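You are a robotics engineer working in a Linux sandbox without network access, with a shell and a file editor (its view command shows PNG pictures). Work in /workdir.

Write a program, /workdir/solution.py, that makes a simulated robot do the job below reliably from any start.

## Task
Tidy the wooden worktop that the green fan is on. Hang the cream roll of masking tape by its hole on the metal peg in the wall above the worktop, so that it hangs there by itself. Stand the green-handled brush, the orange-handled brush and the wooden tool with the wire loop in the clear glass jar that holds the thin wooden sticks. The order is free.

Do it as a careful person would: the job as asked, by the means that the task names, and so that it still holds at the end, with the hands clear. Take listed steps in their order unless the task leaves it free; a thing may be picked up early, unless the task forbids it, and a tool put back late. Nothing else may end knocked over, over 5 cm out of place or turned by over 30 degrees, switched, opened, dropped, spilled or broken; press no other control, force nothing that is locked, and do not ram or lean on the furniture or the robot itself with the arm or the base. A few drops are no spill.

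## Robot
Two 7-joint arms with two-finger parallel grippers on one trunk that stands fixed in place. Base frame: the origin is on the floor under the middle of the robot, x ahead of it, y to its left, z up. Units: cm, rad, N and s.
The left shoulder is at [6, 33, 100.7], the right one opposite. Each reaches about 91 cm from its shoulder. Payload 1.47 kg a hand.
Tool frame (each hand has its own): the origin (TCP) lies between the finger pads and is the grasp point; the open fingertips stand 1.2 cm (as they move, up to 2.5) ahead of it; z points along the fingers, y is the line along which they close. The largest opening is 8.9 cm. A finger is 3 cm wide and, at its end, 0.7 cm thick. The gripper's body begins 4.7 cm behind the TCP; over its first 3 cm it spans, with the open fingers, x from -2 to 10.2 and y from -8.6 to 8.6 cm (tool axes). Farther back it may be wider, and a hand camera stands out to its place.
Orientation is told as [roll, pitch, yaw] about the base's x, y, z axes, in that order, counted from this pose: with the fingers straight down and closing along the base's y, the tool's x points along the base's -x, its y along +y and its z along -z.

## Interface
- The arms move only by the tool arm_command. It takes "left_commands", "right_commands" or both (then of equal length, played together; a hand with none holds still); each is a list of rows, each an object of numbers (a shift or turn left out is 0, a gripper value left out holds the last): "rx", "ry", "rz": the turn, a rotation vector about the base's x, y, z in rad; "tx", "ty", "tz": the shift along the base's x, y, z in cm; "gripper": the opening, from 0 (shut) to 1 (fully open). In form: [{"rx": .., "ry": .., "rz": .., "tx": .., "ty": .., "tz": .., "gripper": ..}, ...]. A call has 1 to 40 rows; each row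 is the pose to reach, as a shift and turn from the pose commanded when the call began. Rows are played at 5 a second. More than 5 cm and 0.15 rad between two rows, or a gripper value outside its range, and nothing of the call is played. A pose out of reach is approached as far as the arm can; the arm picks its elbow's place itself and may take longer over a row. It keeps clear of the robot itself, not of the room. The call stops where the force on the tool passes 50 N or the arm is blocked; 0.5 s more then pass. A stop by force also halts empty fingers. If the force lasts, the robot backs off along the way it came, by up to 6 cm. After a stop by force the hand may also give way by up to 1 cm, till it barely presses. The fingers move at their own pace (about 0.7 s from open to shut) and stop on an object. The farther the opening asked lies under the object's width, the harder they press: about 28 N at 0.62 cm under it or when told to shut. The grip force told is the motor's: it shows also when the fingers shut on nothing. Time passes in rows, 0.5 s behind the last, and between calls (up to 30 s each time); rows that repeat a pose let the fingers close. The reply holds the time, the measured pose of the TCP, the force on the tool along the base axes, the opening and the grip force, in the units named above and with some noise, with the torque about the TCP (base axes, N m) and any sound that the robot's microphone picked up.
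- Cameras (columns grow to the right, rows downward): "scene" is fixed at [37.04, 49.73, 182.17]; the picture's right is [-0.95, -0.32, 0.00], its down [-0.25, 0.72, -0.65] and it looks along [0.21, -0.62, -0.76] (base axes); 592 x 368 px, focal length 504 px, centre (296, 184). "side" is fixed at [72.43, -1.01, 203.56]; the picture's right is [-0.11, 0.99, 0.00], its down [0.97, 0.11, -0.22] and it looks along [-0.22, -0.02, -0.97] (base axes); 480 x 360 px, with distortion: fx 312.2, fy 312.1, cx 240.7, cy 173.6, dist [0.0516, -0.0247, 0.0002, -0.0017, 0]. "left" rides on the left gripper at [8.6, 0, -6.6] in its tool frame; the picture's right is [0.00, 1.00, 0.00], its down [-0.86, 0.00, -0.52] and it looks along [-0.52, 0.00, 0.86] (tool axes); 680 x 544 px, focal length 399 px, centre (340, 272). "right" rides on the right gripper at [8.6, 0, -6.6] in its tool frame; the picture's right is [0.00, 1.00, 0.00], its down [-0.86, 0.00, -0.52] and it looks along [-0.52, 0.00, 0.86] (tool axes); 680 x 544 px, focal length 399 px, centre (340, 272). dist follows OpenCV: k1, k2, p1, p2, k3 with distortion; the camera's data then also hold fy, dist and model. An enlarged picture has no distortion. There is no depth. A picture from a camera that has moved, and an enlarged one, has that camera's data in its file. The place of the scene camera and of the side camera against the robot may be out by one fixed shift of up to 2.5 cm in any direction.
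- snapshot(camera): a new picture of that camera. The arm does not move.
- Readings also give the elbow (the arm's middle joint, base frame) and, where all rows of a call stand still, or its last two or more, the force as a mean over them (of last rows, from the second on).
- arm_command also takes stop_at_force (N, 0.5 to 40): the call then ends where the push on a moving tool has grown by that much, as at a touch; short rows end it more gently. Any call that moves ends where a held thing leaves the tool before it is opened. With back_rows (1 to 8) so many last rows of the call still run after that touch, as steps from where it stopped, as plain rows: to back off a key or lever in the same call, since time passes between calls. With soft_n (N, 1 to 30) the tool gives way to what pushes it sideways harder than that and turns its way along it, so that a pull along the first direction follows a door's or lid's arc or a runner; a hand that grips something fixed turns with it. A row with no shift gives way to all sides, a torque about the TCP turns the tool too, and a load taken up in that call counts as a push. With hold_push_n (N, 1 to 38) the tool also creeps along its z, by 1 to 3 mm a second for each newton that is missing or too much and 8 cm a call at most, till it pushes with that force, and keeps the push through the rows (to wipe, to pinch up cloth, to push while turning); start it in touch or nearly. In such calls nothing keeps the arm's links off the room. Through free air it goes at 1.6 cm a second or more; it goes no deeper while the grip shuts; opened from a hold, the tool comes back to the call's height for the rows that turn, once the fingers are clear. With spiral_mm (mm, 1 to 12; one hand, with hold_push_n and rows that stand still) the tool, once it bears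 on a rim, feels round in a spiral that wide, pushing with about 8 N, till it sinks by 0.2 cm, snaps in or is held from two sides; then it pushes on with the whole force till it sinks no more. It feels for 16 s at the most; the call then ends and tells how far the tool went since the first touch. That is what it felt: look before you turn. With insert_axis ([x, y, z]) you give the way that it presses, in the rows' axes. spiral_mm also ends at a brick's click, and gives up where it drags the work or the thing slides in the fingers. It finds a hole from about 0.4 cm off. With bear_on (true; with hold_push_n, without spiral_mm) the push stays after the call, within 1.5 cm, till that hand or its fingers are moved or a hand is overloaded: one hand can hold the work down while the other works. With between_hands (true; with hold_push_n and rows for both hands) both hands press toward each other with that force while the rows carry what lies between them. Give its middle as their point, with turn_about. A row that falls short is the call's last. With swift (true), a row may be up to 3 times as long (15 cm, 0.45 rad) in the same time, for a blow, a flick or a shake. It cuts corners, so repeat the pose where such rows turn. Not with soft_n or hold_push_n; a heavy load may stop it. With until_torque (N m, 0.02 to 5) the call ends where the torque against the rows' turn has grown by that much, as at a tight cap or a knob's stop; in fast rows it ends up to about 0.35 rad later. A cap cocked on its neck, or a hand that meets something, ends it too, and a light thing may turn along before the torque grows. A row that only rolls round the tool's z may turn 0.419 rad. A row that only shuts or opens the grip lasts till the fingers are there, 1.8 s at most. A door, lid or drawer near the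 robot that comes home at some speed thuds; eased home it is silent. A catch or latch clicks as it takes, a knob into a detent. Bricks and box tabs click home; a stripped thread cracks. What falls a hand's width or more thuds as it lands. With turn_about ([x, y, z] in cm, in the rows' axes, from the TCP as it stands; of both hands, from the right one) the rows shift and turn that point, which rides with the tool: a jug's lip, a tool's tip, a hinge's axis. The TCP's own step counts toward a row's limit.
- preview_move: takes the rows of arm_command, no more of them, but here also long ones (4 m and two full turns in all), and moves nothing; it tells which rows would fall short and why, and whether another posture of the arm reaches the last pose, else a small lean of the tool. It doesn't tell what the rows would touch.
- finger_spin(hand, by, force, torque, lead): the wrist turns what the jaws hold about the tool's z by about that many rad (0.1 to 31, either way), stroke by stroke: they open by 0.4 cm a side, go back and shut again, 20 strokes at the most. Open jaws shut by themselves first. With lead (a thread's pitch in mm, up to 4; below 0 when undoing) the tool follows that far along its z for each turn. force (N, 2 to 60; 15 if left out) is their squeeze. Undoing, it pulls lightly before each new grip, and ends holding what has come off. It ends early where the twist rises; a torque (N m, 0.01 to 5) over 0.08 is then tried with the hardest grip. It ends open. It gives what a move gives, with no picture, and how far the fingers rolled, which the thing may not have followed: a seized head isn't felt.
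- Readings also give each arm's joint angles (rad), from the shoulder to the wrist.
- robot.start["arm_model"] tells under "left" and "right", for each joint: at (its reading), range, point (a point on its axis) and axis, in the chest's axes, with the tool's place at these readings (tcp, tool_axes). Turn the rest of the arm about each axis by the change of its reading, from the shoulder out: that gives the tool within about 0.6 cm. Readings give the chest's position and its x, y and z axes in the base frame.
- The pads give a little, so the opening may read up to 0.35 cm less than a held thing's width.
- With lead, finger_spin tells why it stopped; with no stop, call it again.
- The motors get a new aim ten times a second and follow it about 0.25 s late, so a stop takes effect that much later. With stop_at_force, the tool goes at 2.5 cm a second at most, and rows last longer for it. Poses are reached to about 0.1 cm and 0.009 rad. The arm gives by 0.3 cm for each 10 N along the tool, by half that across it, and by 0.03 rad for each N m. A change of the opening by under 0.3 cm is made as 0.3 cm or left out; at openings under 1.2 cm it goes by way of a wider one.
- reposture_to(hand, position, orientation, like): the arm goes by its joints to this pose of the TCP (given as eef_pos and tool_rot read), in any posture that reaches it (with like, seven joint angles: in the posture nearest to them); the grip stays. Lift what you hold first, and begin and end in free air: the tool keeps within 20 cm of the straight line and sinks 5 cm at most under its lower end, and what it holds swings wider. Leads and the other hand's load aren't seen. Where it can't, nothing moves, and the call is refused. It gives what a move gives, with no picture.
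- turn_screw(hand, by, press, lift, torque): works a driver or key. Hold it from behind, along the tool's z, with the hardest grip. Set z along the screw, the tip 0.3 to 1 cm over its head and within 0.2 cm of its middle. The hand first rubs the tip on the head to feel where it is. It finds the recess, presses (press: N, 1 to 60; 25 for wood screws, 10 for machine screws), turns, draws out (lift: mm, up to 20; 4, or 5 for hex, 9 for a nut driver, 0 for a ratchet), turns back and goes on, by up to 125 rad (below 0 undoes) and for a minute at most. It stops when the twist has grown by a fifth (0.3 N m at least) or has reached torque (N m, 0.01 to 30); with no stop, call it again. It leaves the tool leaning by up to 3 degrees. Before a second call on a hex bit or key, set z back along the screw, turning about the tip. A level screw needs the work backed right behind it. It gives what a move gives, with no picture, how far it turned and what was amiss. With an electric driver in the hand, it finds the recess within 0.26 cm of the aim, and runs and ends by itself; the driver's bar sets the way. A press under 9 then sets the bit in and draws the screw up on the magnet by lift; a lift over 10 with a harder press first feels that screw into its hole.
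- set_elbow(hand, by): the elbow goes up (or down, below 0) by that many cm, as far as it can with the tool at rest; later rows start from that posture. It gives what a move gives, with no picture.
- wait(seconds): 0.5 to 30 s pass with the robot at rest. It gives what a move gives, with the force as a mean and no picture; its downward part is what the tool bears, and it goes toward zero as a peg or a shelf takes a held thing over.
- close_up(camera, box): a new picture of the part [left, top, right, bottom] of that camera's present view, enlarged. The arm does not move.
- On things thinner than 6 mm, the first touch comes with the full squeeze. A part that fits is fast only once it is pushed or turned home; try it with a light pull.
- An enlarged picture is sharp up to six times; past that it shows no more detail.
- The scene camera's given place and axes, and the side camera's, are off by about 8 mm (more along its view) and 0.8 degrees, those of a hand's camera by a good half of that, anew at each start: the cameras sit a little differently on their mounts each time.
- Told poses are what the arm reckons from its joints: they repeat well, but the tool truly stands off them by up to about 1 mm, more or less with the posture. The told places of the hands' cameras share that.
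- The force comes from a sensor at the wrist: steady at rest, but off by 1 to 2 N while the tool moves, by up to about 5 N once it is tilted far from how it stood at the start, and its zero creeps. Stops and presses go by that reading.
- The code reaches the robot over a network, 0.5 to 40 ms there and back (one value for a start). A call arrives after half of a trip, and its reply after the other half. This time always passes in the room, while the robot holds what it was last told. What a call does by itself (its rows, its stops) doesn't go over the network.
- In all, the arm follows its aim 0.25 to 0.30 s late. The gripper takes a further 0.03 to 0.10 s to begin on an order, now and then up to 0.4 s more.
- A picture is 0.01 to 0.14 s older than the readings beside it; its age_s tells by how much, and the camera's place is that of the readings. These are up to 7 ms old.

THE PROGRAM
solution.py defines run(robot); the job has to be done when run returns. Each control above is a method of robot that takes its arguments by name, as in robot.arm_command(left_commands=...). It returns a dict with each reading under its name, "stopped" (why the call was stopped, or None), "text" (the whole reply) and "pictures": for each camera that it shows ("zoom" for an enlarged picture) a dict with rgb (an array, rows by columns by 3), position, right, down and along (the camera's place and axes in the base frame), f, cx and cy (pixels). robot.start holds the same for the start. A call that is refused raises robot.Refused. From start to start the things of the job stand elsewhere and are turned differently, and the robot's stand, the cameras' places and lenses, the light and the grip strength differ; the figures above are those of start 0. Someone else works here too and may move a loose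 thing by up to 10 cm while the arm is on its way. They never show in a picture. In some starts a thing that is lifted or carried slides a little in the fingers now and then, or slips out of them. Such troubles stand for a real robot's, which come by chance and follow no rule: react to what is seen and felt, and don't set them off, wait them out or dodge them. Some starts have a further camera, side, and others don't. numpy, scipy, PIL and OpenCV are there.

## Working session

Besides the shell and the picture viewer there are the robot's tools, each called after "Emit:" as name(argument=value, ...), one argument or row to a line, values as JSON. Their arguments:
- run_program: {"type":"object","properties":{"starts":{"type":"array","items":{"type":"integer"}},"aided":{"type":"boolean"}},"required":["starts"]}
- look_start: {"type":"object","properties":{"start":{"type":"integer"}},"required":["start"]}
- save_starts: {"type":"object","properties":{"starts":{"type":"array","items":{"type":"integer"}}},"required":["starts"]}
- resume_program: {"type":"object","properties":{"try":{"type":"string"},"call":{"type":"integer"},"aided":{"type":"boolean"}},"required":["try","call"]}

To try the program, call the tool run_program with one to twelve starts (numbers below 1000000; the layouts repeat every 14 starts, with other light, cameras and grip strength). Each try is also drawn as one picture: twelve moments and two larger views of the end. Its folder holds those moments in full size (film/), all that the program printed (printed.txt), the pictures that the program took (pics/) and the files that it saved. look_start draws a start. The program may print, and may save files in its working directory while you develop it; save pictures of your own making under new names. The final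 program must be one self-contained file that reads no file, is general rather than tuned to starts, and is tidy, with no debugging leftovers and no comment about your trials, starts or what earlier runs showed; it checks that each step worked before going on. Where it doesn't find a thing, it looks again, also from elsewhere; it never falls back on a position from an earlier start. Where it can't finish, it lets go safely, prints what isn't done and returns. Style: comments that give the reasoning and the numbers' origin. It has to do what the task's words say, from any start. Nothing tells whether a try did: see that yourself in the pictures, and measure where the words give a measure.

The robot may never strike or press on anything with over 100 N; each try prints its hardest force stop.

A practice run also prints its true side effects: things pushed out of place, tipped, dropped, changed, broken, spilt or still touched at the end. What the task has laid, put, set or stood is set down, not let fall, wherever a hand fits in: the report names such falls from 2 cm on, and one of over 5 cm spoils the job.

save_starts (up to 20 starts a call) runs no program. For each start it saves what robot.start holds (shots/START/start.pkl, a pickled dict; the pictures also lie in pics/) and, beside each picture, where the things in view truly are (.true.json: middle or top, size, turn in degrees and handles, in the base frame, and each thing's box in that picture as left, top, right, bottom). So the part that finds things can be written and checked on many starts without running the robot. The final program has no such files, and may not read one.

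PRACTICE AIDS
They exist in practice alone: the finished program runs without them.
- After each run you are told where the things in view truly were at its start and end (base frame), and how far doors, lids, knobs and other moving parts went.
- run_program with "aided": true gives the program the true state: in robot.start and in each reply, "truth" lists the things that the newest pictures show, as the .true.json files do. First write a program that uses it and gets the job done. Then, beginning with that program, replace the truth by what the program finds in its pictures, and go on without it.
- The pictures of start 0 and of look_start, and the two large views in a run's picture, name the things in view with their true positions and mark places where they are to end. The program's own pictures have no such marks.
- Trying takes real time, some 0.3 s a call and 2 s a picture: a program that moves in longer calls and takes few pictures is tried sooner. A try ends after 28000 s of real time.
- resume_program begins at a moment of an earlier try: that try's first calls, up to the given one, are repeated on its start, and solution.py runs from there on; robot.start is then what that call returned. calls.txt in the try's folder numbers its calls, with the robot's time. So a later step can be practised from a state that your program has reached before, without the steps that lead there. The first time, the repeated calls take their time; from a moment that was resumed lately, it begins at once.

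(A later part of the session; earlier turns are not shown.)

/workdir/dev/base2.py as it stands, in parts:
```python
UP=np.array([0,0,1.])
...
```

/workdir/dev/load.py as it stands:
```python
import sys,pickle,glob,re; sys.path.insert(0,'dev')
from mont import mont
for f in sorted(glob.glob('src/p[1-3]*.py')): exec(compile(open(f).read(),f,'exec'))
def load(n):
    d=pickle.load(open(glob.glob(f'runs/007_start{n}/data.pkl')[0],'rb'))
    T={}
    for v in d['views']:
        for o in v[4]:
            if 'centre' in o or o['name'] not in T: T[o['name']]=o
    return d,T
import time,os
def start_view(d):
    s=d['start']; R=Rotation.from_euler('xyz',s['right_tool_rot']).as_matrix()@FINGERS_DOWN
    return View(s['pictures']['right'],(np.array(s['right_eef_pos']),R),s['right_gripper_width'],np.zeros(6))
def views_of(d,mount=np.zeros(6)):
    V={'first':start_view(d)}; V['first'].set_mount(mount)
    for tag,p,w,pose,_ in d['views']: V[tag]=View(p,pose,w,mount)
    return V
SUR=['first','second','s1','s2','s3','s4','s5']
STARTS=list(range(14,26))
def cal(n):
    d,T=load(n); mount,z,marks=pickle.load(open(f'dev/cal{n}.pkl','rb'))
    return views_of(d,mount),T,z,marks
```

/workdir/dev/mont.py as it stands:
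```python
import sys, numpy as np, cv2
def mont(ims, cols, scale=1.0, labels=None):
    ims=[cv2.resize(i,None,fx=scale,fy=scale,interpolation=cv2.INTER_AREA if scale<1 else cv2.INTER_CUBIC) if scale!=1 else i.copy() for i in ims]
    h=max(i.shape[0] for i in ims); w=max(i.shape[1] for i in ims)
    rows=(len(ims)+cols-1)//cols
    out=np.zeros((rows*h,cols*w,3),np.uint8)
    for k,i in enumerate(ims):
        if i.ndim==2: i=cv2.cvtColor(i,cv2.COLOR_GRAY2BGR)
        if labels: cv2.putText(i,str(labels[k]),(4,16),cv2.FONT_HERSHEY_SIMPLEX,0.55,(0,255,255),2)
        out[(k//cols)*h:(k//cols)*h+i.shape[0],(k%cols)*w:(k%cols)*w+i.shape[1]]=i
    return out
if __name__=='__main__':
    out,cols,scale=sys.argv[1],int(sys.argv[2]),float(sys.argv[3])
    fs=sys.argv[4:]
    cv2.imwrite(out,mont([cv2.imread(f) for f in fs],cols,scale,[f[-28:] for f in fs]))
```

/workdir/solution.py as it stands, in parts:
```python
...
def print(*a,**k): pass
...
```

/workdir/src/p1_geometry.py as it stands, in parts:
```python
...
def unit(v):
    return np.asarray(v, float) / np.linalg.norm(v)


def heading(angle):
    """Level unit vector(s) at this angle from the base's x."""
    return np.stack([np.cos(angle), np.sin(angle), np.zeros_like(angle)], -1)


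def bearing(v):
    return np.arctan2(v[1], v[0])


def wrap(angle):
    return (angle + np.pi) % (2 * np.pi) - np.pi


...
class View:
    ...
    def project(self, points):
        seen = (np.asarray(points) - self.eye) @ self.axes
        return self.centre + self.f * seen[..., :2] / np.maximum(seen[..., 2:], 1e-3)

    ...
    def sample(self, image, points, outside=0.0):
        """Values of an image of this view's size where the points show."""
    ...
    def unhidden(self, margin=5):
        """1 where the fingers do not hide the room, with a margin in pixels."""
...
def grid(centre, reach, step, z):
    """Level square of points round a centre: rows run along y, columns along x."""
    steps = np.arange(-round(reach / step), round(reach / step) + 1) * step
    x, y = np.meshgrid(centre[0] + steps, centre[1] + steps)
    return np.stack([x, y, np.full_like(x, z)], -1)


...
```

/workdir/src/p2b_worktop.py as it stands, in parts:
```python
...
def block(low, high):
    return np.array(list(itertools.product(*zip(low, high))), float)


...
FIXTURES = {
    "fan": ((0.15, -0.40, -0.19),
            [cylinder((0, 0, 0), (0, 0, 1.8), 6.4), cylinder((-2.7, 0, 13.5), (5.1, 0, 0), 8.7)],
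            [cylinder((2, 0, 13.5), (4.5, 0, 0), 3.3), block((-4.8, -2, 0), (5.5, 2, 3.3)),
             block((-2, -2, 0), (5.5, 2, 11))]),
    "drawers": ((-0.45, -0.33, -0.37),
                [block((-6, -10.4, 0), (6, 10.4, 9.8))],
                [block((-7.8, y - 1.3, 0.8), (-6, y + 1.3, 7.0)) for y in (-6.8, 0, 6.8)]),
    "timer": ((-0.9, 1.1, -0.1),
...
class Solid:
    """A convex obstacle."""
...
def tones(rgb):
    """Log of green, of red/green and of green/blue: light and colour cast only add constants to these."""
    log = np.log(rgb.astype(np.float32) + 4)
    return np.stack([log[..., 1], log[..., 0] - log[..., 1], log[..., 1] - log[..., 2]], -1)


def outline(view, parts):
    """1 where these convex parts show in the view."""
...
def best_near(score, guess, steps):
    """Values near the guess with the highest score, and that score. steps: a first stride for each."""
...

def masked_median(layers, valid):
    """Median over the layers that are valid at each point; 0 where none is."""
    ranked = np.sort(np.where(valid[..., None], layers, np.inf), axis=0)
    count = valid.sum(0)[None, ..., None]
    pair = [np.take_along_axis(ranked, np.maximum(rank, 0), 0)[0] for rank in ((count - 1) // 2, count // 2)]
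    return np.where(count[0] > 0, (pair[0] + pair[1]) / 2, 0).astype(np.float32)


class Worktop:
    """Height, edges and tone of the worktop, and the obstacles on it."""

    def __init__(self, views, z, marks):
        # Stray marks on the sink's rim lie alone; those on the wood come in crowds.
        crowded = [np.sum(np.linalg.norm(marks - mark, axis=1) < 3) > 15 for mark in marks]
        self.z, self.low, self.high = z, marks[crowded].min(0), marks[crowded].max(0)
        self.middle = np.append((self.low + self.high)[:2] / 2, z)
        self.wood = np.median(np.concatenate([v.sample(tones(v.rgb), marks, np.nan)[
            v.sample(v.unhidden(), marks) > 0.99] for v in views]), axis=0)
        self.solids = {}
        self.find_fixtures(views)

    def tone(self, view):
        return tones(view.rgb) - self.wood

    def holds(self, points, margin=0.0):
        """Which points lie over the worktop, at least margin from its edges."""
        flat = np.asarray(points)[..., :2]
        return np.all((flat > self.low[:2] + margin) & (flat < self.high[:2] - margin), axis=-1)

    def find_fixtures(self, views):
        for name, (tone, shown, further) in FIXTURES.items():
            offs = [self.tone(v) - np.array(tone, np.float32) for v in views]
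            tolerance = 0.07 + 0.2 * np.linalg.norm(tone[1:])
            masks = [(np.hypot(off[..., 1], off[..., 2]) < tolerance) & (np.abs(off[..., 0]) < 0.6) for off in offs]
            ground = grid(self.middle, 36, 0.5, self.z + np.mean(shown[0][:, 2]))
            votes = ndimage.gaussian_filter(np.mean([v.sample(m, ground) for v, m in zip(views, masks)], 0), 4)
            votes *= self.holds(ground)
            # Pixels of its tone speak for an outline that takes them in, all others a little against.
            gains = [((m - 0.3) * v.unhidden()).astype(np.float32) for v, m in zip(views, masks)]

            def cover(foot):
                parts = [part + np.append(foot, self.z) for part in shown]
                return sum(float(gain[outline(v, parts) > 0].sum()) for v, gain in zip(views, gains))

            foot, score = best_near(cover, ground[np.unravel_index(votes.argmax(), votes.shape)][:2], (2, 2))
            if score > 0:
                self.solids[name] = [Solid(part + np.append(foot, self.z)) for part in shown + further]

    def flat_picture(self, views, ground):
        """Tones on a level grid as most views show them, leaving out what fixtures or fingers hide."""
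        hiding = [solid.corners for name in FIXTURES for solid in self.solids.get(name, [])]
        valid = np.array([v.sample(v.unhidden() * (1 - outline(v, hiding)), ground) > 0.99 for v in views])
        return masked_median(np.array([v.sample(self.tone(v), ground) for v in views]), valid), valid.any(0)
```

View /workdir/dev/m1.png

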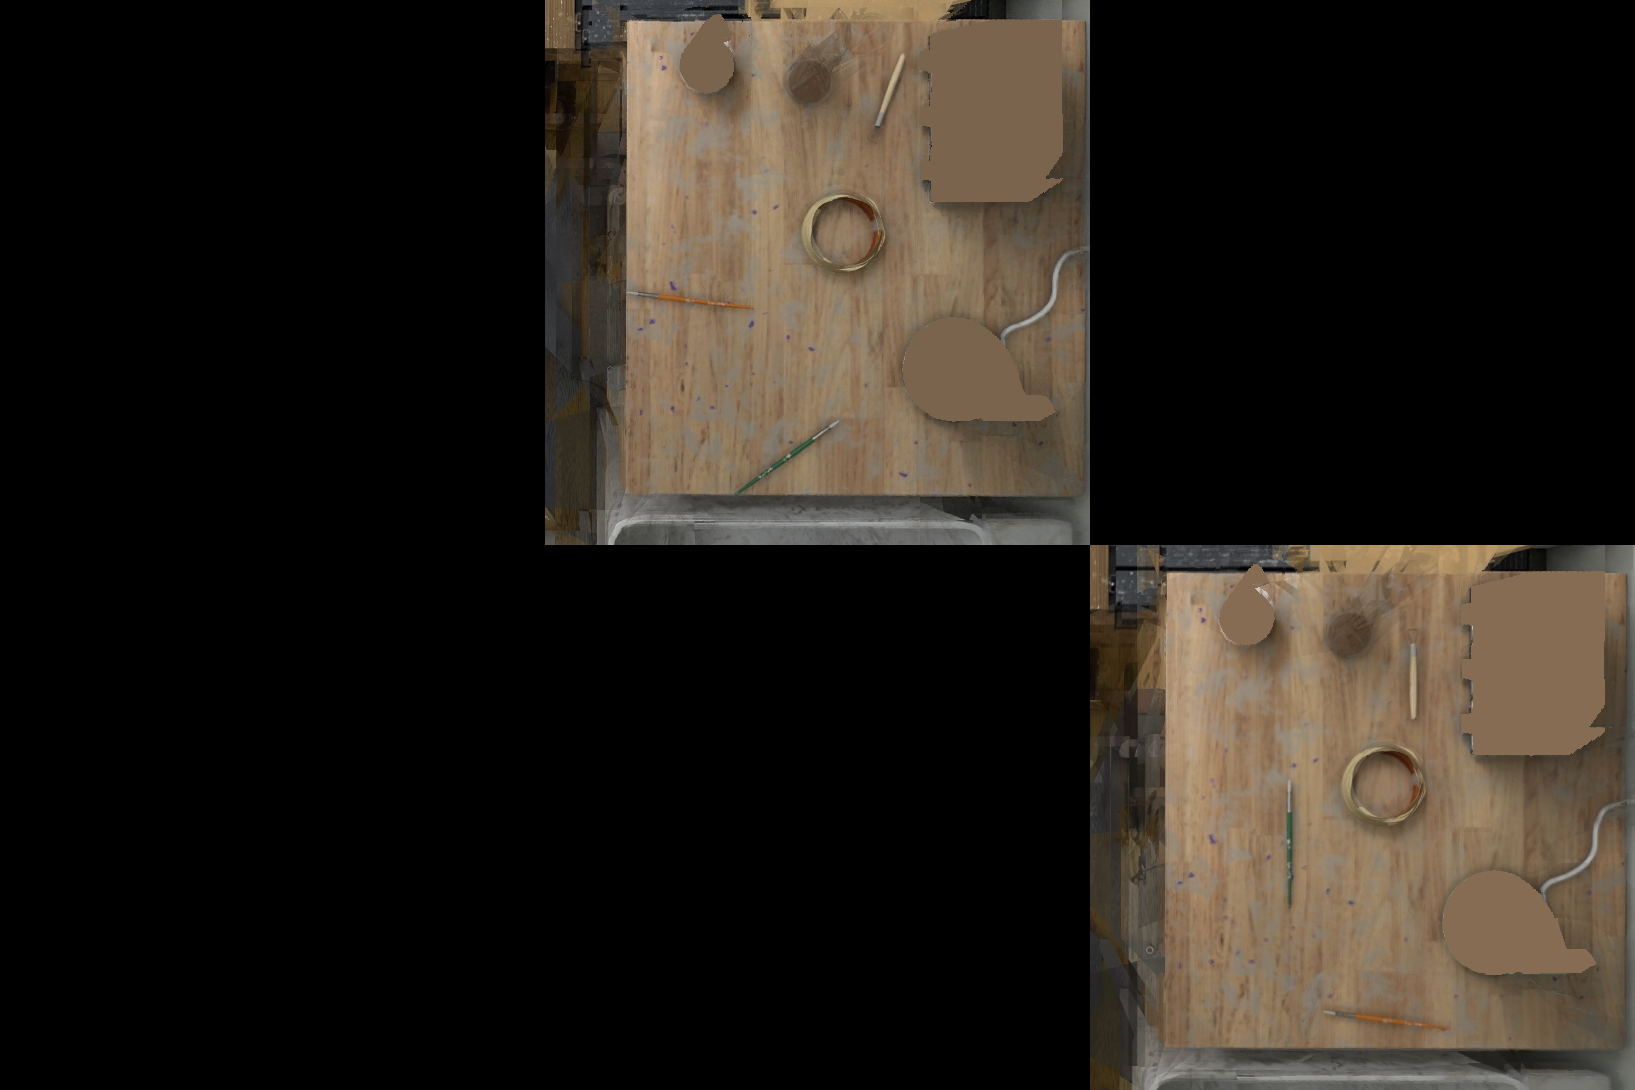

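```bash
cd /workdir && python - <<'E'
s=open('src/p2b_worktop.py').read()
s=s[:s.index('class Worktop:')]
s=s.replace("""                [block((-7.8, y - 1.3, 0.8), (-6, y + 1.3, 7.0)) for y in (-6.8, 0, 6.8)]),""",
"""                [block((-6.5, -10.4, 0), (-6, 10.4, 9.8))]
                + [block((-8.1, y - 1.3, 0.8), (-6, y + 1.3, 7.0)) for y in (-6.8, 0, 6.8)]),""")
s+='''class Worktop:
    """Height, edges and tone of the worktop, and the obstacles on it."""

    def __init__(self, views, z, marks):
        self.z, self.solids = z, {}
        self.wood = np.median(np.concatenate([v.sample(tones(v.rgb), marks)[v.sample(v.unhidden(), marks) > 0.99]
                                              for v in views]), axis=0)
        # The wood's marks give most of its extent; the edges proper come once the fixtures are known.
        self.low, self.high = np.percentile(marks[:, :2], [2, 98], axis=0) + [[-4], [4]]
        self.find_fixtures([self.adopt(v) for v in views])
        self.find_edges([self.adopt(v) for v in views])

    @property
    def middle(self):
        return np.append((self.low + self.high) / 2, self.z)

    def adopt(self, view):
        """Give a view its tones against the wood, and a mask of where no finger or fixture is in the way."""
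        hiding = [solid.corners for name in FIXTURES for solid in self.solids.get(name, [])]
        view.tone, view.clear = tones(view.rgb) - self.wood, view.unhidden() * (1 - outline(view, hiding))
        return view

    def holds(self, points, margin=0.0):
        """Which points lie over the worktop, at least margin from its edges."""
        flat = np.asarray(points)[..., :2]
        return np.all((flat > self.low + margin) & (flat < self.high - margin), axis=-1)

    def find_fixtures(self, views):
        for name, (tone, shown, further) in FIXTURES.items():
            offs = [v.tone - np.array(tone, np.float32) for v in views]
            tolerance = 0.07 + 0.2 * np.linalg.norm(tone[1:])
            masks = [(np.hypot(off[..., 1], off[..., 2]) < tolerance) & (np.abs(off[..., 0]) < 0.6) for off in offs]
            ground = grid(self.middle, 36, 0.5, self.z + np.mean(shown[0][:, 2]))
            votes = ndimage.gaussian_filter(np.mean([v.sample(m, ground) for v, m in zip(views, masks)], 0), 4)
            # Pixels of its tone speak for an outline that takes them in, all others a little against.
            gains = [((m - 0.3) * v.clear).astype(np.float32) for v, m in zip(views, masks)]

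            def cover(foot):
                parts = [part + np.append(foot, self.z) for part in shown]
                return sum(float(gain[outline(v, parts) > 0].sum()) for v, gain in zip(views, gains))

            foot, score = best_near(cover, peak(votes * self.holds(ground), ground)[:2], (2, 2))
            if score > 0:
                self.solids[name] = [Solid(part + np.append(foot, self.z)) for part in shown + further]

    def find_edges(self, views):
        """From the middle outward, the worktop ends at the first row or column that is not mostly wood."""
        ground = grid(self.middle, 45, 0.25, self.z)
        flat, seen = flat_picture(views, ground)
        wooden = (np.hypot(flat[..., 1], flat[..., 2]) < 0.2) & (np.abs(flat[..., 0]) < 0.9)
        rows, columns = (self.holds(ground, 6).any(axis) for axis in (1, 0))
        shares = wooden[rows].mean(0), wooden[:, columns].mean(1)
        for axis, (share, places) in enumerate(zip(shares, (ground[0, :, 0], ground[:, 0, 1]))):
            runs = ndimage.label(share > 0.7)[0]
            self.low[axis], self.high[axis] = places[runs == runs[len(runs) // 2]][[0, -1]]
'''
s=s.replace('''def masked_median(layers, valid):
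    """Median over the layers that are valid at each point; 0 where none is."""
    ranked = np.sort(np.where(valid[..., None], layers, np.inf), axis=0)
    count = valid.sum(0)[None, ..., None]
    pair = [np.take_along_axis(ranked, np.maximum(rank, 0), 0)[0] for rank in ((count - 1) // 2, count // 2)]
    return np.where(count[0] > 0, (pair[0] + pair[1]) / 2, 0).astype(np.float32)
''','''def peak(values, points):
    return points[np.unravel_index(values.argmax(), values.shape)]


def flat_picture(views, ground):
    """Median tone of a level grid over the views that show it (0 where none does), and where any does."""
    valid = np.array([v.sample(v.clear, ground) > 0.99 for v in views])[..., None]
    ranked = np.sort(np.where(valid, [v.sample(v.tone, ground) for v in views], np.inf), axis=0)
    count = valid.sum(0)
    pair = [np.take_along_axis(ranked, np.maximum(rank, 0)[None], 0)[0] for rank in ((count - 1) // 2, count // 2)]
    return np.where(count > 0, (pair[0] + pair[1]) / 2, 0).astype(np.float32), count[..., 0] > 0
''')
open('src/p2b_worktop.py','w').write(s)
E
cat > src/p2c_tools.py <<'E'


# ---------------------------------------------------------------------------
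# The three tools. Places along a tool count from its foot, the end of the handle.
# ---------------------------------------------------------------------------

class Tool:
    """Shape and colour of a tool: a handle, then a metal ferrule, then the bristles or the loop."""

    def __init__(self, name, tone, contrast, handle, ferrule, length, radii, pinch):
        self.name, self.tone, self.contrast = name, np.array(tone), contrast
        self.handle, self.ferrule, self.length, self.pinch = handle, ferrule, length, pinch
        self.radii = radii      # at the foot, half way along the handle, at its end, at the ferrule's end

    def radius(self, along):
        return np.interp(along, (0, self.handle / 2, self.handle, self.ferrule), self.radii)

    def unlikeness(self, tone):
        """How far each tone is from the handle's and from bare metal's. Brightness counts less, for shadows."""
        return np.stack([np.linalg.norm((tone - self.tone) * (0.4, 1, 1), axis=-1) / self.contrast,
                         np.linalg.norm((tone - METAL) * (0.1, 1, 1), axis=-1) / 0.2], -1).astype(np.float32)


METAL = np.array([0.0, -0.22, -0.27])
TOOLS = [
    Tool("wire loop tool", (0.8, -0.08, -0.05), 0.15, 7.75, 9.45, 11.45, (0.27, 0.45, 0.36, 0.3), pinch=8.8),
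    Tool("green brush", (-0.4, -0.6, 0.04), 0.35, 12.05, 14.65, 16.05, (0.14, 0.29, 0.29, 0.23), pinch=12.7),
    Tool("orange brush", (0.0, 0.35, 0.5), 0.3, 12.05, 14.65, 16.05, (0.14, 0.29, 0.29, 0.23), pinch=12.7),
]


class ToolMatch:
    """Scores a place of a tool in some views: the share of it that stands out in its own colours."""

    def __init__(self, tool, views):
        self.views, self.images = views, [np.dstack([tool.unlikeness(v.tone), v.clear]) for v in views]
        self.along = np.arange(0.05, tool.ferrule, 0.1)
        self.on_metal = self.along > tool.handle
        radius = tool.radius(self.along)[:, None]
        self.across = np.hstack([radius * (-0.7, 0, 0.7), radius + (0.12, 0.3), -radius - (0.12, 0.3)])

    def __call__(self, foot, direction):
        axis = foot + self.along[:, None] * direction
        found, seen = 0, 0
        for view, image in zip(self.views, self.images):
            values = view.sample(image, axis[:, None] + self.across[..., None] * unit(np.cross(direction, view.eye - foot)))
            unlike = np.where(self.on_metal[:, None], values[..., 1], values[..., 0])
            flanks = np.minimum(unlike[:, 3:5].mean(1), unlike[:, 5:].mean(1))
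            clear = values[..., 2].min(1) > 0.99
            found, seen = found + clear * np.tanh(1.5 * np.maximum(flanks - unlike[:, :3].mean(1), -0.1)), seen + clear
        return float(np.mean(found / np.maximum(seen, 1)))


def find_lying_tool(tool, views, centre, reach, z):
    """Foot, direction and score of the best match for a tool lying at level z within reach of centre."""
    step, height = 0.125, z + max(tool.radii)
    ground = grid(centre, reach, step, height)
    unlike = tool.unlikeness(flat_picture(views, ground)[0])
    size, flank = len(ground), round((max(tool.radii) + 0.3) / step)
    handle, metal = round(tool.handle / step), round((tool.ferrule - tool.handle) / step)
    best = (-np.inf,)
    for angle in np.radians(np.arange(0, 360, 3)):
        # In a copy turned by this angle the tool runs along the rows, so running sums score every place.
        warp = cv2.getRotationMatrix2D((size // 2, size // 2), np.degrees(angle), 1)
        warp[:, 2] += size // 5
        turned = cv2.blur(cv2.warpAffine(unlike, warp, (size + size // 5 * 2,) * 2, borderMode=cv2.BORDER_REPLICATE), (4, 2))
        ridge = np.clip(np.minimum(np.roll(turned, flank, 0), np.roll(turned, -flank, 0)) - turned, 0, 0.7)
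        sums = np.cumsum(ridge, axis=1)
        scores = (sums[:, handle:-metal, 0] - sums[:, :-handle - metal, 0]
                  + sums[:, handle + metal:, 1] - sums[:, handle:-metal, 1])
        row, column = np.unravel_index(scores.argmax(), scores.shape)
        if scores[row, column] > best[0]:
            foot = ground[0, 0, :2] + step * (cv2.invertAffineTransform(warp) @ (column, row, 1))
            best = (scores[row, column], np.append(foot, height), heading(angle))
    return fit_lying_tool(tool, views, *best[1:])


def fit_lying_tool(tool, views, foot, direction):
    match, side = ToolMatch(tool, views), np.cross(UP, direction)

    def placed(shifts):     # along the tool, sideways at the foot, sideways at the ferrule
        return (foot + shifts[0] * direction + shifts[1] * side,
                unit(direction * tool.ferrule + (shifts[2] - shifts[1]) * side))

    shifts, score = best_near(lambda s: match(*placed(s)), (0, 0, 0), (0.5, 0.15, 0.15))
    return *placed(shifts), score
E
cat > dev/t.py <<'E'
exec(open('dev/load.py').read())
NM={'wire loop tool':('wire loop tool','loop',0),'green brush':('worn green brush','green',180),'orange brush':('worn orange brush','orange',180)}
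for n in STARTS:
    V,T,z,marks=cal(n); vs=[V[t] for t in SUR]; t0=time.time()
    W=Worktop(vs,z,marks); jar=np.array(T['stick jar']['centre'])
    f=lambda k:np.round(W.solids[k][0].corners.mean(0)[:2]-jar[:2],1) if k in W.solids else None
    out=[]
    for tool in TOOLS:
        nm,tag,off=NM[tool.name]; c=np.array(T[nm]['centre']); d=heading(np.radians(T[nm]['yaw']+off))
        def err(r): 
            e=r[0]+r[1]*tool.length/2-c; return '%.2f %.2f %.0f s%.2f'%(e@d,e@np.cross(UP,d),np.degrees(wrap(bearing(r[1])-bearing(d))),r[2])
        r=find_lying_tool(tool,vs,W.middle,34,z)
        r2=find_lying_tool(tool,[W.adopt(V[tag])],c,12,z)
        out.append(err(r)+' / '+err(r2))
    print(n,np.round(W.low-jar[:2],1),np.round(W.high-jar[:2],1),f('fan'),f('drawers'),f('timer'),round(time.time()-t0,1)); print('    ',' | '.join(out))
E
python dev/t.py
```

```text
14 [-29.1  -7.9] [34.9 52.1] [18.2 36. ] [21.6  4.4] [-12.8  -2.1] 6.5
     0.10 0.14 -1 s0.65 / 0.03 0.09 -0 s0.89 | 1.13 -0.04 -0 s0.69 / 0.05 -0.01 0 s0.82 | 0.02 -0.06 0 s0.67 / 0.10 -0.02 -0 s0.82
15 [-23.5  -7.7] [34.7 52.1] [18.2 36.2] [21.4  4.7] [-12.7  -1.9] 6.6
     16.22 36.86 -111 s0.30 / 0.18 0.01 -0 s0.92 | -0.03 0.12 1 s0.75 / -0.03 0.09 0 s0.86 | 0.02 -0.13 -0 s0.77 / 0.02 -0.18 -0 s0.87
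16 [-24.3  -7.9] [34.7 51.8] [18.2 36. ] [21.3  4.4] [-12.8  -2.2] 6.3
     32.12 5.25 -179 s0.18 / 0.05 -0.00 1 s0.93 | 0.07 -0.04 0 s0.80 / 0.01 -0.07 -0 s0.91 | 0.13 0.06 0 s0.70 / 0.57 0.09 1 s0.79
17 [-23.3  -8.1] [34.9 51.9] [18.2 35.9] [21.6  4.3] [-12.8  -2.2] 6.7
     -0.18 -0.09 0 s0.83 / -0.05 0.01 -0 s0.93 | 0.25 -0.05 0 s0.75 / 0.06 -0.12 -0 s0.88 | 0.41 -0.06 0 s0.71 / 0.15 -0.06 0 s0.87
18 [-24.9  -7.8] [34.8 52. ] [18.3 36.3] [21.9  4.7] [-12.4  -2.1] 6.2
     -31.33 -18.86 31 s0.10 / 0.19 0.04 1 s0.91 | 0.26 0.03 1 s0.73 / 0.13 0.18 1 s0.89 | 0.15 0.08 1 s0.68 / 0.15 0.21 1 s0.86
19 [-7.1 -8. ] [34.7 52. ] [18.2 36.1] [21.6  4.5] [-12.7  -2.1] 6.1
     0.13 0.01 -0 s0.84 / 0.02 -0.07 0 s0.86 | 0.08 -0.00 0 s0.77 / 0.06 -0.00 0 s0.89 | 0.16 -0.07 -1 s0.76 / 0.05 -0.01 0 s0.87
20 [-22.8  -7.9] [35.  51.9] [18.4 36. ] [21.5  4.4] [-12.7  -2.1] 6.4
     42.05 -11.68 -34 s0.00 / -0.07 0.10 -1 s0.91 | 0.07 0.20 0 s0.80 / 0.05 0.16 0 s0.88 | 0.13 0.15 1 s0.73 / 0.15 0.14 0 s0.88
21 [-23.2  -8.1] [34.8 51.9] [18.2 36. ] [21.6  4.4] [-12.8  -2.2] 6.6
     0.04 -0.14 1 s0.78 / -0.00 -0.16 1 s0.86 | 8.54 -62.33 -133 s0.01 / 0.06 -0.07 0 s0.89 | -20.34 -63.25 -170 s0.01 / 0.09 -0.03 0 s0.85
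22 [-23.7  -7.7] [34.8 52. ] [18.2 36.1] [21.5  4.5] [-12.8  -2. ] 6.4
     10.40 -21.87 81 s0.30 / -0.11 -0.04 0 s0.94 | 0.14 0.13 0 s0.80 / 0.07 0.08 -0 s0.89 | -0.10 0.02 -1 s0.72 / -0.09 0.07 -0 s0.85
23 [-23.8  -8.2] [34.7 52.1] [18.2 36. ] [21.6  4.4] [-12.9  -2.2] 6.6
     -35.36 7.96 -19 s0.24 / 0.01 0.06 0 s0.95 | 0.97 0.01 -0 s0.66 / 1.21 -0.02 -0 s0.79 | 0.11 -0.07 0 s0.65 / 0.05 -0.02 0 s0.83
24 [-25.4  -7.9] [34.9 52.1] [18.3 36.1] [21.7  4.5] [-12.6  -2. ] 6.5
     0.14 0.08 1 s0.83 / 0.01 0.02 1 s0.94 | 0.15 0.08 1 s0.69 / 0.01 0.10 1 s0.89 | 0.06 0.13 -0 s0.75 / 0.02 0.10 -0 s0.86
25 [-23.7  -7.8] [34.5 52.2] [18.1 36.2] [21.5  4.6] [-12.9  -2. ] 6.2
     -0.06 -0.10 0 s0.62 / -0.12 -0.09 0 s0.83 | 0.30 0.24 -0 s0.74 / 0.16 0.24 -0 s0.91 | -0.27 0.05 -0 s0.67 / -0.11 0.05 -0 s0.83
```

```bash
cd /workdir && cat > dev/t.py <<'E'
exec(open('dev/load.py').read())
NM={'wire loop tool':('wire loop tool','loop',0),'green brush':('worn green brush','green',180),'orange brush':('worn orange brush','orange',180)}
ims=[]
for n,k in ((23,1),(16,2),(14,1)):
    V,T,z,marks=cal(n); vs=[V[t] for t in SUR]
    W=Worktop(vs,z,marks); tool=TOOLS[k]
    nm,tag,off=NM[tool.name]; c=np.array(T[nm]['centre']); d=heading(np.radians(T[nm]['yaw']+off)); v=W.adopt(V[tag])
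    r=find_lying_tool(tool,[v],c,12,z); m=ToolMatch(tool,[v])
    e=(r[0]+r[1]*tool.length/2-c)@d
    print([round(m(r[0]+r[1]*(s-e),r[1]),3) for s in np.arange(-1.5,1.6,0.25)])
    S,A=np.meshgrid(np.arange(-2,18,0.02),np.arange(-1.2,1.2,0.02)); P=r[0]+r[1]*(S[...,None]-e)+A[...,None]*np.cross(UP,r[1])
    ims.append(v.sample(v.rgb,P)[...,::-1].astype(np.uint8)); u=tool.unlikeness(v.sample(v.tone,P))
    ims+= [np.clip(u[...,i]*100,0,255).astype(np.uint8) for i in (0,1)]
cv2.imwrite('dev/m1.png',mont(ims,1,1))
E
python dev/t.py
```

```text
[0.674, 0.693, 0.716, 0.732, 0.754, 0.782, 0.809, 0.806, 0.8, 0.792, 0.793, 0.791, 0.785]
[0.641, 0.669, 0.69, 0.718, 0.744, 0.782, 0.812, 0.803, 0.794, 0.785, 0.764, 0.746, 0.723]
[0.667, 0.688, 0.706, 0.735, 0.757, 0.79, 0.816, 0.815, 0.805, 0.8, 0.794, 0.793, 0.784]
```

View /workdir/dev/m1.png

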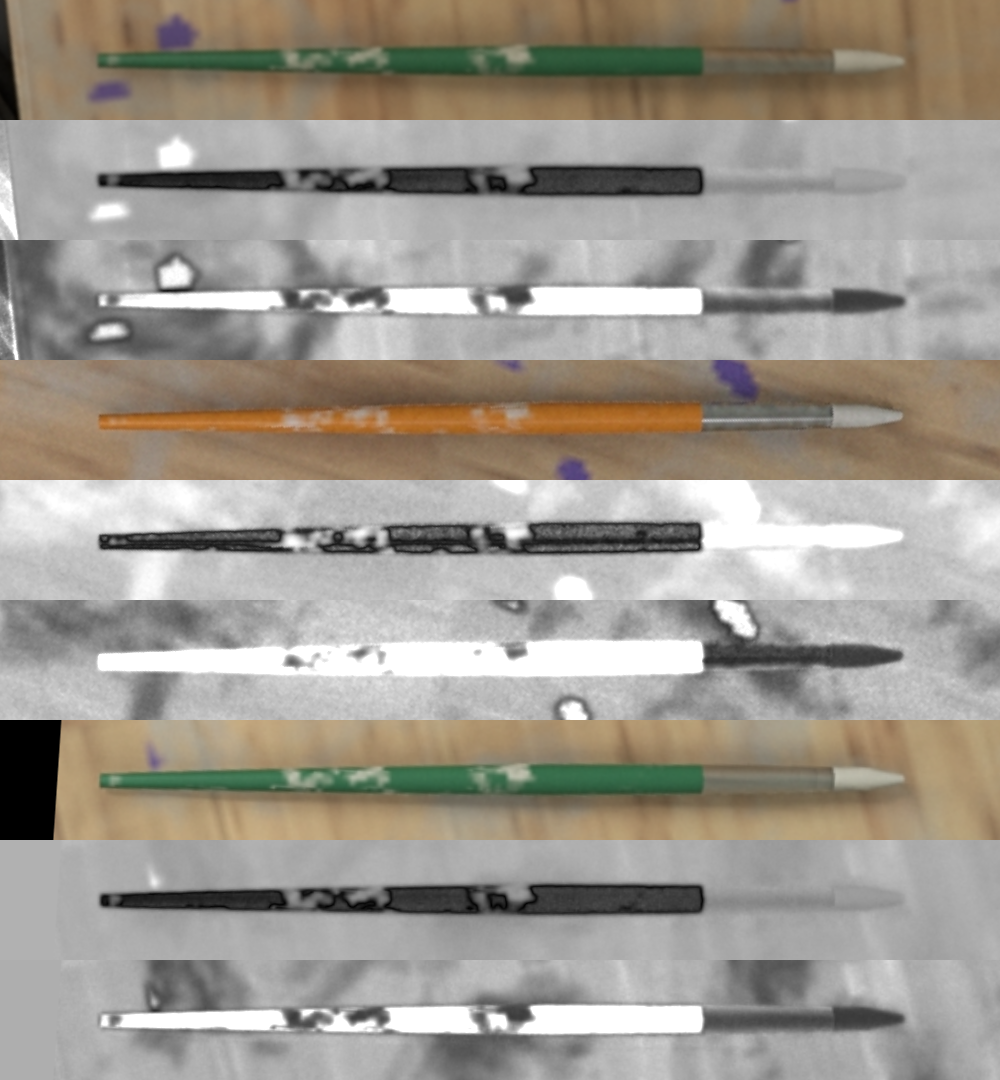

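```bash
cd /workdir && cat > src/p2c_tools.py <<'E'


# ---------------------------------------------------------------------------
# The three tools. Places along a tool count from its foot, the end of the handle.
# ---------------------------------------------------------------------------

GREY = np.array([0.0, -0.22, -0.27])     # the tone of anything colourless against the wood
TOOL_SEEN = 0.45                         # a tool in plain view scores 0.6 to 0.9, cord or grain under 0.3


class Tool:
    """Shape and colour of a tool: a coloured handle, then a colourless head (ferrule, bristles)."""

    def __init__(self, name, tone, contrast, handle, head, length, radii, pinch):
        self.name, self.tone, self.contrast = name, np.array(tone), contrast
        self.handle, self.head, self.length = handle, head, length
        self.radii = radii      # at the foot, half way along the handle, at its end, at the head's end
        self.pinch = pinch      # where it is held for the jar: on the ferrule, so that most of it hangs below

    def radius(self, along):
        return np.interp(along, (0, self.handle / 2, self.handle, self.head), self.radii)

    def unlikeness(self, tone):
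        """How far each tone is from the handle's and from the head's. Brightness counts less, for shadows."""
        return np.stack([np.linalg.norm((tone - self.tone) * (0.4, 1, 1), axis=-1) / self.contrast,
                         np.linalg.norm((tone - GREY) * (0.1, 1, 1), axis=-1) / 0.2], -1).astype(np.float32)


TOOLS = [
    # The pale handle's tone is set brighter than it is, so that it stands out in glare as in shade.
    Tool("wire loop tool", (0.8, -0.08, -0.05), 0.15, 7.75, 9.45, 11.45, (0.27, 0.45, 0.36, 0.3), pinch=8.8),
    Tool("green brush", (-0.4, -0.6, 0.04), 0.35, 12.05, 15.7, 16.05, (0.14, 0.29, 0.29, 0.2), pinch=12.7),
    Tool("orange brush", (0.0, 0.35, 0.5), 0.3, 12.05, 15.7, 16.05, (0.14, 0.29, 0.29, 0.2), pinch=12.7),
]


class ToolMatch:
    """Scores a place of a tool in some views: the share of it that stands out in its own colours."""

    def __init__(self, tool, views):
        self.views, self.images = views, [np.dstack([tool.unlikeness(v.tone), v.clear]) for v in views]
        self.along = np.arange(-1.45, tool.head, 0.1)
        radius = tool.radius(self.along)[:, None]
        self.across = np.hstack([radius * (-0.7, 0, 0.7), radius + (0.12, 0.3), -radius - (0.12, 0.3)])
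        # The handle's colour just beyond its ends counts against a place: that pins it lengthwise.
        on_handle, on_head = (self.along > 0) & (self.along < tool.handle), self.along > tool.handle
        beyond = ~on_handle & (self.along < tool.handle + 1.5)
        self.weights = np.column_stack([on_handle - 0.7 * beyond, on_head]) / np.sum(self.along > 0)

    def __call__(self, foot, direction):
        axis = foot + self.along[:, None] * direction
        found, seen = 0, 0
        for view, image in zip(self.views, self.images):
            side = unit(np.cross(direction, view.eye - foot))
            values = view.sample(image, axis[:, None] + self.across[..., None] * side)
            flanks = np.minimum(values[:, 3:5, :2].mean(1), values[:, 5:, :2].mean(1))
            clear = values[..., 2:].min(1) > 0.99
            found = found + clear * np.tanh(1.5 * np.maximum(flanks - values[:, :3, :2].mean(1), -0.05))
            seen = seen + clear
        return float(np.sum(self.weights * found / np.maximum(seen, 1)))


def find_lying_tool(tool, views, top, centre, reach):
    """Foot and direction of the tool where it lies on the worktop within reach of centre, or None."""
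    step, height = 0.125, top.z + max(tool.radii)
    ground = grid(centre, reach, step, height)
    flat, seen = flat_picture(views, ground)
    layers = np.dstack([tool.unlikeness(flat), seen & top.holds(ground, -3)])
    size, flank = len(ground), round((max(tool.radii) + 0.3) / step)
    handle, head = round(tool.handle / step), round((tool.head - tool.handle) / step)
    candidates = []
    for angle in np.radians(np.arange(0, 360, 3)):
        # In a copy turned by this angle the tool runs along the rows, so running sums score every place.
        warp = cv2.getRotationMatrix2D((size // 2, size // 2), np.degrees(angle), 1)
        warp[:, 2] += size // 5
        turned = cv2.blur(cv2.warpAffine(layers, warp, (size + size // 5 * 2,) * 2), (4, 2))
        flanks = np.minimum(np.roll(turned, flank, 0), np.roll(turned, -flank, 0))
        sums = np.cumsum(np.clip(flanks - turned, 0, 0.7) * (turned[..., 2:] > 0.99), axis=1)
        scores = (sums[:, handle:-head, 0] - sums[:, :-handle - head, 0]
                  + sums[:, handle + head:, 1] - sums[:, handle:-head, 1])
        row, column = np.unravel_index(scores.argmax(), scores.shape)
        foot = ground[0, 0, :2] + step * (cv2.invertAffineTransform(warp) @ (column, row, 1))
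        candidates.append((np.append(foot, height), heading(angle)))
    match = ToolMatch(tool, views)
    foot, direction = max(candidates, key=lambda place: match(*place))
    side = np.cross(UP, direction)

    def placed(shifts):     # along the tool, sideways at the foot, sideways at the head
        return (foot + shifts[0] * direction + shifts[1] * side,
                unit(direction * tool.head + (shifts[2] - shifts[1]) * side))

    shifts, score = best_near(lambda s: match(*placed(s)), (0, 0, 0), (0.5, 0.15, 0.15))
    top.last_score = score #DEV
    return placed(shifts) if score > TOOL_SEEN else None
E
python - <<'E'
s=open('/workdir/src/p2b_worktop.py').read()
s=s[:s.index('    def find_edges')]
s+='''    def find_edges(self, views):
        """Each edge is the first line, going outward, across which the tone jumps along most of its length."""
        ground = grid(self.middle, 45, 0.25, self.z)
        flat, seen = flat_picture(views, ground)
        inside = self.holds(ground, 5)
        sheets = (flat[inside.any(1)], flat[:, inside.any(0)].swapaxes(0, 1))
        shown = (seen[inside.any(1)], seen[:, inside.any(0)].T)
        for axis, places in enumerate((ground[0, 1:-1, 0], ground[1:-1, 0, 1])):
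            both = shown[axis][:, 2:] & shown[axis][:, :-2]
            jumps = np.linalg.norm((sheets[axis][:, 2:] - sheets[axis][:, :-2]) * (0.5, 1, 1), axis=-1) > 0.12
            edges = places[np.sum(jumps & both, 0) > 0.6 * np.maximum(both.sum(0), 40)]
            self.low[axis] = np.max(edges[edges < self.low[axis] + 5], initial=self.low[axis] - 8)
            self.high[axis] = np.min(edges[edges > self.high[axis] - 5], initial=self.high[axis] + 15)
'''
open('/workdir/src/p2b_worktop.py','w').write(s)
E
cat > dev/t.py <<'E'
exec(open('dev/load.py').read())
NM={'wire loop tool':('wire loop tool','loop',0),'green brush':('worn green brush','green',180),'orange brush':('worn orange brush','orange',180)}
for n in STARTS:
    V,T,z,marks=cal(n); vs=[V[t] for t in SUR]; t0=time.time()
    W=Worktop(vs,z,marks); jar=np.array(T['stick jar']['centre'])
    out=[]
    for tool in TOOLS:
        nm,tag,off=NM[tool.name]; c=np.array(T[nm]['centre']); d=heading(np.radians(T[nm]['yaw']+off))
        def err(r): 
            if r is None: return 'None s%.2f'%W.last_score
            e=r[0]+r[1]*tool.length/2-c; return '%.2f %.2f %.0f s%.2f'%(e@d,e@np.cross(UP,d),np.degrees(wrap(bearing(r[1])-bearing(d))),W.last_score)
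        out.append(err(find_lying_tool(tool,vs,W,W.middle,34))+' / '+err(find_lying_tool(tool,[W.adopt(V[tag])],W,c,12)))
    print(n,np.round(W.low-jar[:2],1),np.round(W.high-jar[:2],1),round(time.time()-t0,1),' | '.join(out))
E
python dev/t.py
```

```text
14 [-22.9 -11.3] [34.6 51.6] 11.9 0.13 0.14 -1 s0.62 / 0.02 0.07 -0 s0.83 | 0.13 -0.04 -0 s0.67 / 0.05 -0.02 -0 s0.81 | -4.16 -0.09 -180 s0.54 / -4.05 -0.00 180 s0.64
15 [-22.8 -14. ] [34.7 51.8] 11.8 0.09 -0.00 -0 s0.82 / 0.12 -0.04 -1 s0.86 | -0.02 0.12 1 s0.72 / -0.03 0.10 0 s0.83 | -4.11 -0.11 -180 s0.60 / 0.01 -0.17 -0 s0.84
16 [-22.8 -13.9] [34.5 51.6] 13.2 -0.01 0.07 -1 s0.69 / 0.06 -0.07 -1 s0.86 | 0.05 -0.04 0 s0.79 / 0.02 -0.06 -0 s0.89 | 0.04 0.06 0 s0.71 / -3.99 0.07 180 s0.61
17 [-22.8 -11.4] [34.7 51.7] 12.1 -0.25 -0.10 0 s0.77 / -0.07 -0.05 -1 s0.87 | -3.90 -0.05 180 s0.56 / -3.95 -0.15 -180 s0.60 | 0.30 -0.07 0 s0.70 / 0.13 -0.06 0 s0.87
18 [-22.7 -12.3] [34.8 51.7] 10.1 0.22 0.15 2 s0.70 / 0.14 0.12 2 s0.85 | 0.19 0.03 1 s0.71 / -3.92 0.16 -180 s0.63 | 0.09 0.08 1 s0.69 / 0.10 0.21 1 s0.87
19 [-22.8 -12.4] [34.7 51.7] 10.3 0.08 0.00 -1 s0.77 / 0.02 -0.07 0 s0.80 | 0.04 -0.00 0 s0.75 / -4.05 -0.04 -180 s0.61 | 0.09 -0.07 -1 s0.77 / 0.05 -0.03 -0 s0.88
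20 [-22.8 -13.9] [22.2 51.6] 10.1 -0.12 0.08 -2 s0.80 / -0.09 0.05 -1 s0.86 | -0.01 0.19 0 s0.78 / 0.03 0.14 0 s0.87 | 0.13 0.15 1 s0.74 / 0.13 0.14 0 s0.88
21 [-22.7 -13.6] [34.5 51.7] 9.8 0.01 -0.13 1 s0.75 / -0.01 -0.14 1 s0.85 | 0.15 -0.04 0 s0.74 / 0.06 -0.08 0 s0.87 | 0.02 -0.02 0 s0.70 / 0.03 -0.04 -0 s0.83
22 [-22.9 -11.8] [34.6 51.8] 10.8 -0.04 -0.05 1 s0.76 / -0.18 0.07 2 s0.85 | 0.19 0.13 0 s0.75 / 0.11 0.09 -0 s0.83 | -0.14 0.02 -0 s0.70 / -4.05 0.13 179 s0.64
23 [-23.1 -11.9] [34.7 51.8] 12.2 -0.07 -0.04 2 s0.72 / -0.10 0.06 0 s0.86 | 0.04 0.02 -0 s0.65 / -4.00 0.06 179 s0.63 | 0.01 -0.07 0 s0.64 / 0.03 -0.03 0 s0.81
24 [-22.6 -14.6] [34.6 51.6] 12.0 0.13 0.10 2 s0.78 / 0.05 0.09 2 s0.89 | 0.05 0.07 1 s0.68 / 0.02 0.06 0 s0.88 | 0.00 0.12 -0 s0.75 / -0.01 0.10 -0 s0.88
25 [-23.  -12.7] [34.5 52. ] 11.1 -0.08 -0.10 0 s0.58 / -0.14 -0.09 -0 s0.77 | 0.30 0.25 -0 s0.68 / -3.91 0.22 -179 s0.64 | -4.36 0.06 -180 s0.53 / -4.25 0.06 179 s0.63
```

```bash
cd /workdir && python - <<'E'
s=open('/workdir/src/p2b_worktop.py').read()
s=s[:s.index('    def find_edges')]
s+='''    def find_edges(self, views):
        """Each edge is the first line, going outward, along which the wood ends or the tone jumps."""
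        ground = grid(self.middle, 45, 0.25, self.z)
        flat, inside = flat_picture(views, ground)[0], self.holds(ground, 5)
        for axis, (sheet, places) in enumerate([(flat[inside.any(1)], ground[0, 1:-1, 0]),
                                                (flat[:, inside.any(0)].swapaxes(0, 1), ground[1:-1, 0, 1])]):
            foreign = np.linalg.norm(sheet[:, 1:-1] * (0.2, 1, 1), axis=-1) > 0.22
            jumps = np.linalg.norm((sheet[:, 2:] - sheet[:, :-2]) * (0.5, 1, 1), axis=-1) > 0.12
            edges = places[(foreign.mean(0) > 0.4) | (jumps.mean(0) > 0.6)]
            self.low[axis] = np.max(edges[edges < self.low[axis] + 5], initial=self.low[axis] - 8)
            self.high[axis] = np.min(edges[edges > self.high[axis] - 5], initial=self.high[axis] + 15)
'''
open('/workdir/src/p2b_worktop.py','w').write(s)
s=open('/workdir/src/p2c_tools.py').read()
s=s[:s.index("        candidates.append((np.append(foot, height)")]
s+='''        candidates.append((np.append(foot, height), heading(angle)))
    match = ToolMatch(tool, views)
    foot, direction = max(candidates, key=lambda place: match(*place))
    # The handle alone matches either way round; the finer fit of both ways tells which end has the head.
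    place, score = max((fit_lying_tool(match, foot, direction),
                        fit_lying_tool(match, foot + direction * tool.handle, -direction)), key=lambda fit: fit[1])
    top.last_score = score #DEV
    return place if score > TOOL_SEEN else None


def fit_lying_tool(match, foot, direction):
    side = np.cross(UP, direction)

    def placed(shifts):     # along the tool, sideways at the foot, sideways 10 cm from it
        return foot + shifts[0] * direction + shifts[1] * side, unit(10 * direction + (shifts[2] - shifts[1]) * side)

    shifts, score = best_near(lambda s: match(*placed(s)), (0, 0, 0), (0.5, 0.15, 0.15))
    return placed(shifts), score
'''
open('/workdir/src/p2c_tools.py','w').write(s)
E
python dev/t.py
```

```text
14 [-22.9  -8.7] [34.6 51.6] 11.3 0.12 0.13 -1 s0.62 / 0.02 0.05 -1 s0.82 | 0.14 -0.04 -0 s0.67 / 0.05 -0.02 -0 s0.81 | -0.04 -0.06 0 s0.69 / 0.08 -0.02 -0 s0.83
15 [-22.8 -14. ] [34.7 51.8] 12.1 0.08 -0.01 -0 s0.82 / 0.12 -0.04 -1 s0.86 | -0.02 0.12 1 s0.72 / -0.02 0.09 0 s0.83 | -0.05 -0.12 -0 s0.73 / 0.01 -0.17 -0 s0.84
16 [-22.8 -13.9] [34.5 51.6] 11.3 -0.01 0.07 -1 s0.69 / 0.06 -0.07 -1 s0.86 | 0.05 -0.04 0 s0.79 / 0.02 -0.06 -0 s0.89 | 0.05 0.06 0 s0.71 / 0.05 0.06 0 s0.83
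17 [-22.8 -11.4] [34.7 51.7] 10.7 -0.25 -0.10 0 s0.77 / -0.07 -0.05 -1 s0.87 | 0.11 -0.05 0 s0.73 / 0.06 -0.13 -0 s0.86 | 0.30 -0.06 0 s0.69 / 0.13 -0.06 0 s0.87
18 [-22.7 -12.3] [34.8 51.7] 10.3 0.22 0.15 2 s0.70 / 0.14 0.12 2 s0.85 | 0.18 0.03 1 s0.71 / 0.11 0.18 1 s0.87 | 0.09 0.08 1 s0.69 / 0.13 0.21 1 s0.87
19 [-22.8 -12.4] [34.7 51.7] 10.5 0.08 -0.00 -1 s0.77 / 0.02 -0.07 0 s0.80 | 0.04 -0.00 0 s0.75 / -0.01 -0.02 -0 s0.86 | 0.09 -0.07 -1 s0.77 / 0.05 -0.04 -0 s0.88
20 [-22.8 -13.9] [34.7 51.6] 10.9 -0.10 0.09 -2 s0.80 / -0.09 0.05 -1 s0.86 | 0.00 0.19 0 s0.78 / 0.03 0.14 0 s0.87 | 0.12 0.15 1 s0.74 / 0.13 0.14 0 s0.88
21 [-22.7 -13.6] [34.5 51.7] 11.6 0.01 -0.13 1 s0.75 / -0.02 -0.14 1 s0.85 | 0.14 -0.04 0 s0.74 / 0.06 -0.06 1 s0.87 | 0.01 -0.02 0 s0.70 / 0.04 -0.03 -0 s0.83
22 [-22.9 -11.8] [34.6 51.8] 11.3 -0.08 -0.05 1 s0.76 / -0.08 0.07 2 s0.85 | 0.19 0.13 0 s0.75 / 0.12 0.08 -0 s0.83 | -0.14 0.02 -0 s0.70 / 0.01 0.07 -0 s0.83
23 [-23.1 -11.9] [34.7 51.8] 10.4 -0.09 -0.04 1 s0.72 / -0.10 0.06 1 s0.86 | 0.03 0.02 -0 s0.65 / 0.02 -0.01 -0 s0.81 | 0.02 -0.07 0 s0.64 / 0.04 -0.03 0 s0.81
24 [-22.6 -14.6] [34.6 51.6] 10.9 0.12 0.11 2 s0.78 / -0.00 0.09 2 s0.89 | 0.05 0.07 1 s0.68 / 0.01 0.06 0 s0.88 | 0.01 0.12 -0 s0.75 / -0.01 0.10 -0 s0.88
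25 [-23.  -12.7] [34.5 52. ] 10.6 -0.08 -0.10 0 s0.58 / -0.14 -0.09 -0 s0.77 | 0.31 0.25 -0 s0.68 / 0.15 0.24 -0 s0.85 | -0.25 0.04 -0 s0.67 / -0.12 0.04 -0 s0.83
```

```bash
cd /workdir && python - <<'E'
s=open('/workdir/src/p2b_worktop.py').read()
s=s.replace("""            edges = places[(foreign.mean(0) > 0.4) | (jumps.mean(0) > 0.6)]""","""            # The median keeps a brush that lies along a line from counting as the end of the wood.
            edges = places[(ndimage.median_filter(foreign.mean(0), 9) > 0.25) | (jumps.mean(0) > 0.6)]""")
open('/workdir/src/p2b_worktop.py','w').write(s)
E
cat > dev/t.py <<'E'
exec(open('dev/load.py').read())
ims=[]
for n in STARTS:
    V,T,z,marks=cal(n); vs=[V[t] for t in SUR]
    W=Worktop(vs,z,marks); jar=np.array(T['stick jar']['centre']); jar[2]=87
    print(n,np.round(W.low-jar[:2],1),np.round(W.high-jar[:2],1),end=';')
    if n in (14,19,22):
        for t in ('second','s2','s4','s5','loop','jar'):
            v=V[t]; c=v.project(jar+[0,0,6]); k=v.f/np.linalg.norm(v.eye-jar); h=k*9
            M=np.array([[130/h,0,130-c[0]*130/h],[0,130/h,130-c[1]*130/h]])
            ims.append(cv2.warpAffine(v.rgb[...,::-1],M,(260,260),flags=cv2.INTER_CUBIC))
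cv2.imwrite('dev/m1.png',mont(ims,6,1))
E
python dev/t.py
```

```text
14 [-22.9  -8.2] [34.6 51.6];15 [-22.8  -7.9] [34.7 51.8];16 [-22.8  -8.2] [34.5 51.6];17 [-22.8  -8.3] [34.7 51.7];18 [-22.7  -8. ] [34.8 51.7];19 [-22.8  -8.3] [34.7 51.7];20 [-22.8  -8.1] [34.7 51.6];21 [-22.7  -8.1] [34.5 51.7];22 [-22.9  -8. ] [34.6 51.8];23 [-23.1  -8.2] [34.7 51.8];24 [-22.6  -8.1] [34.6 51.6];25 [-23.  -8.] [34.5 52. ];
```

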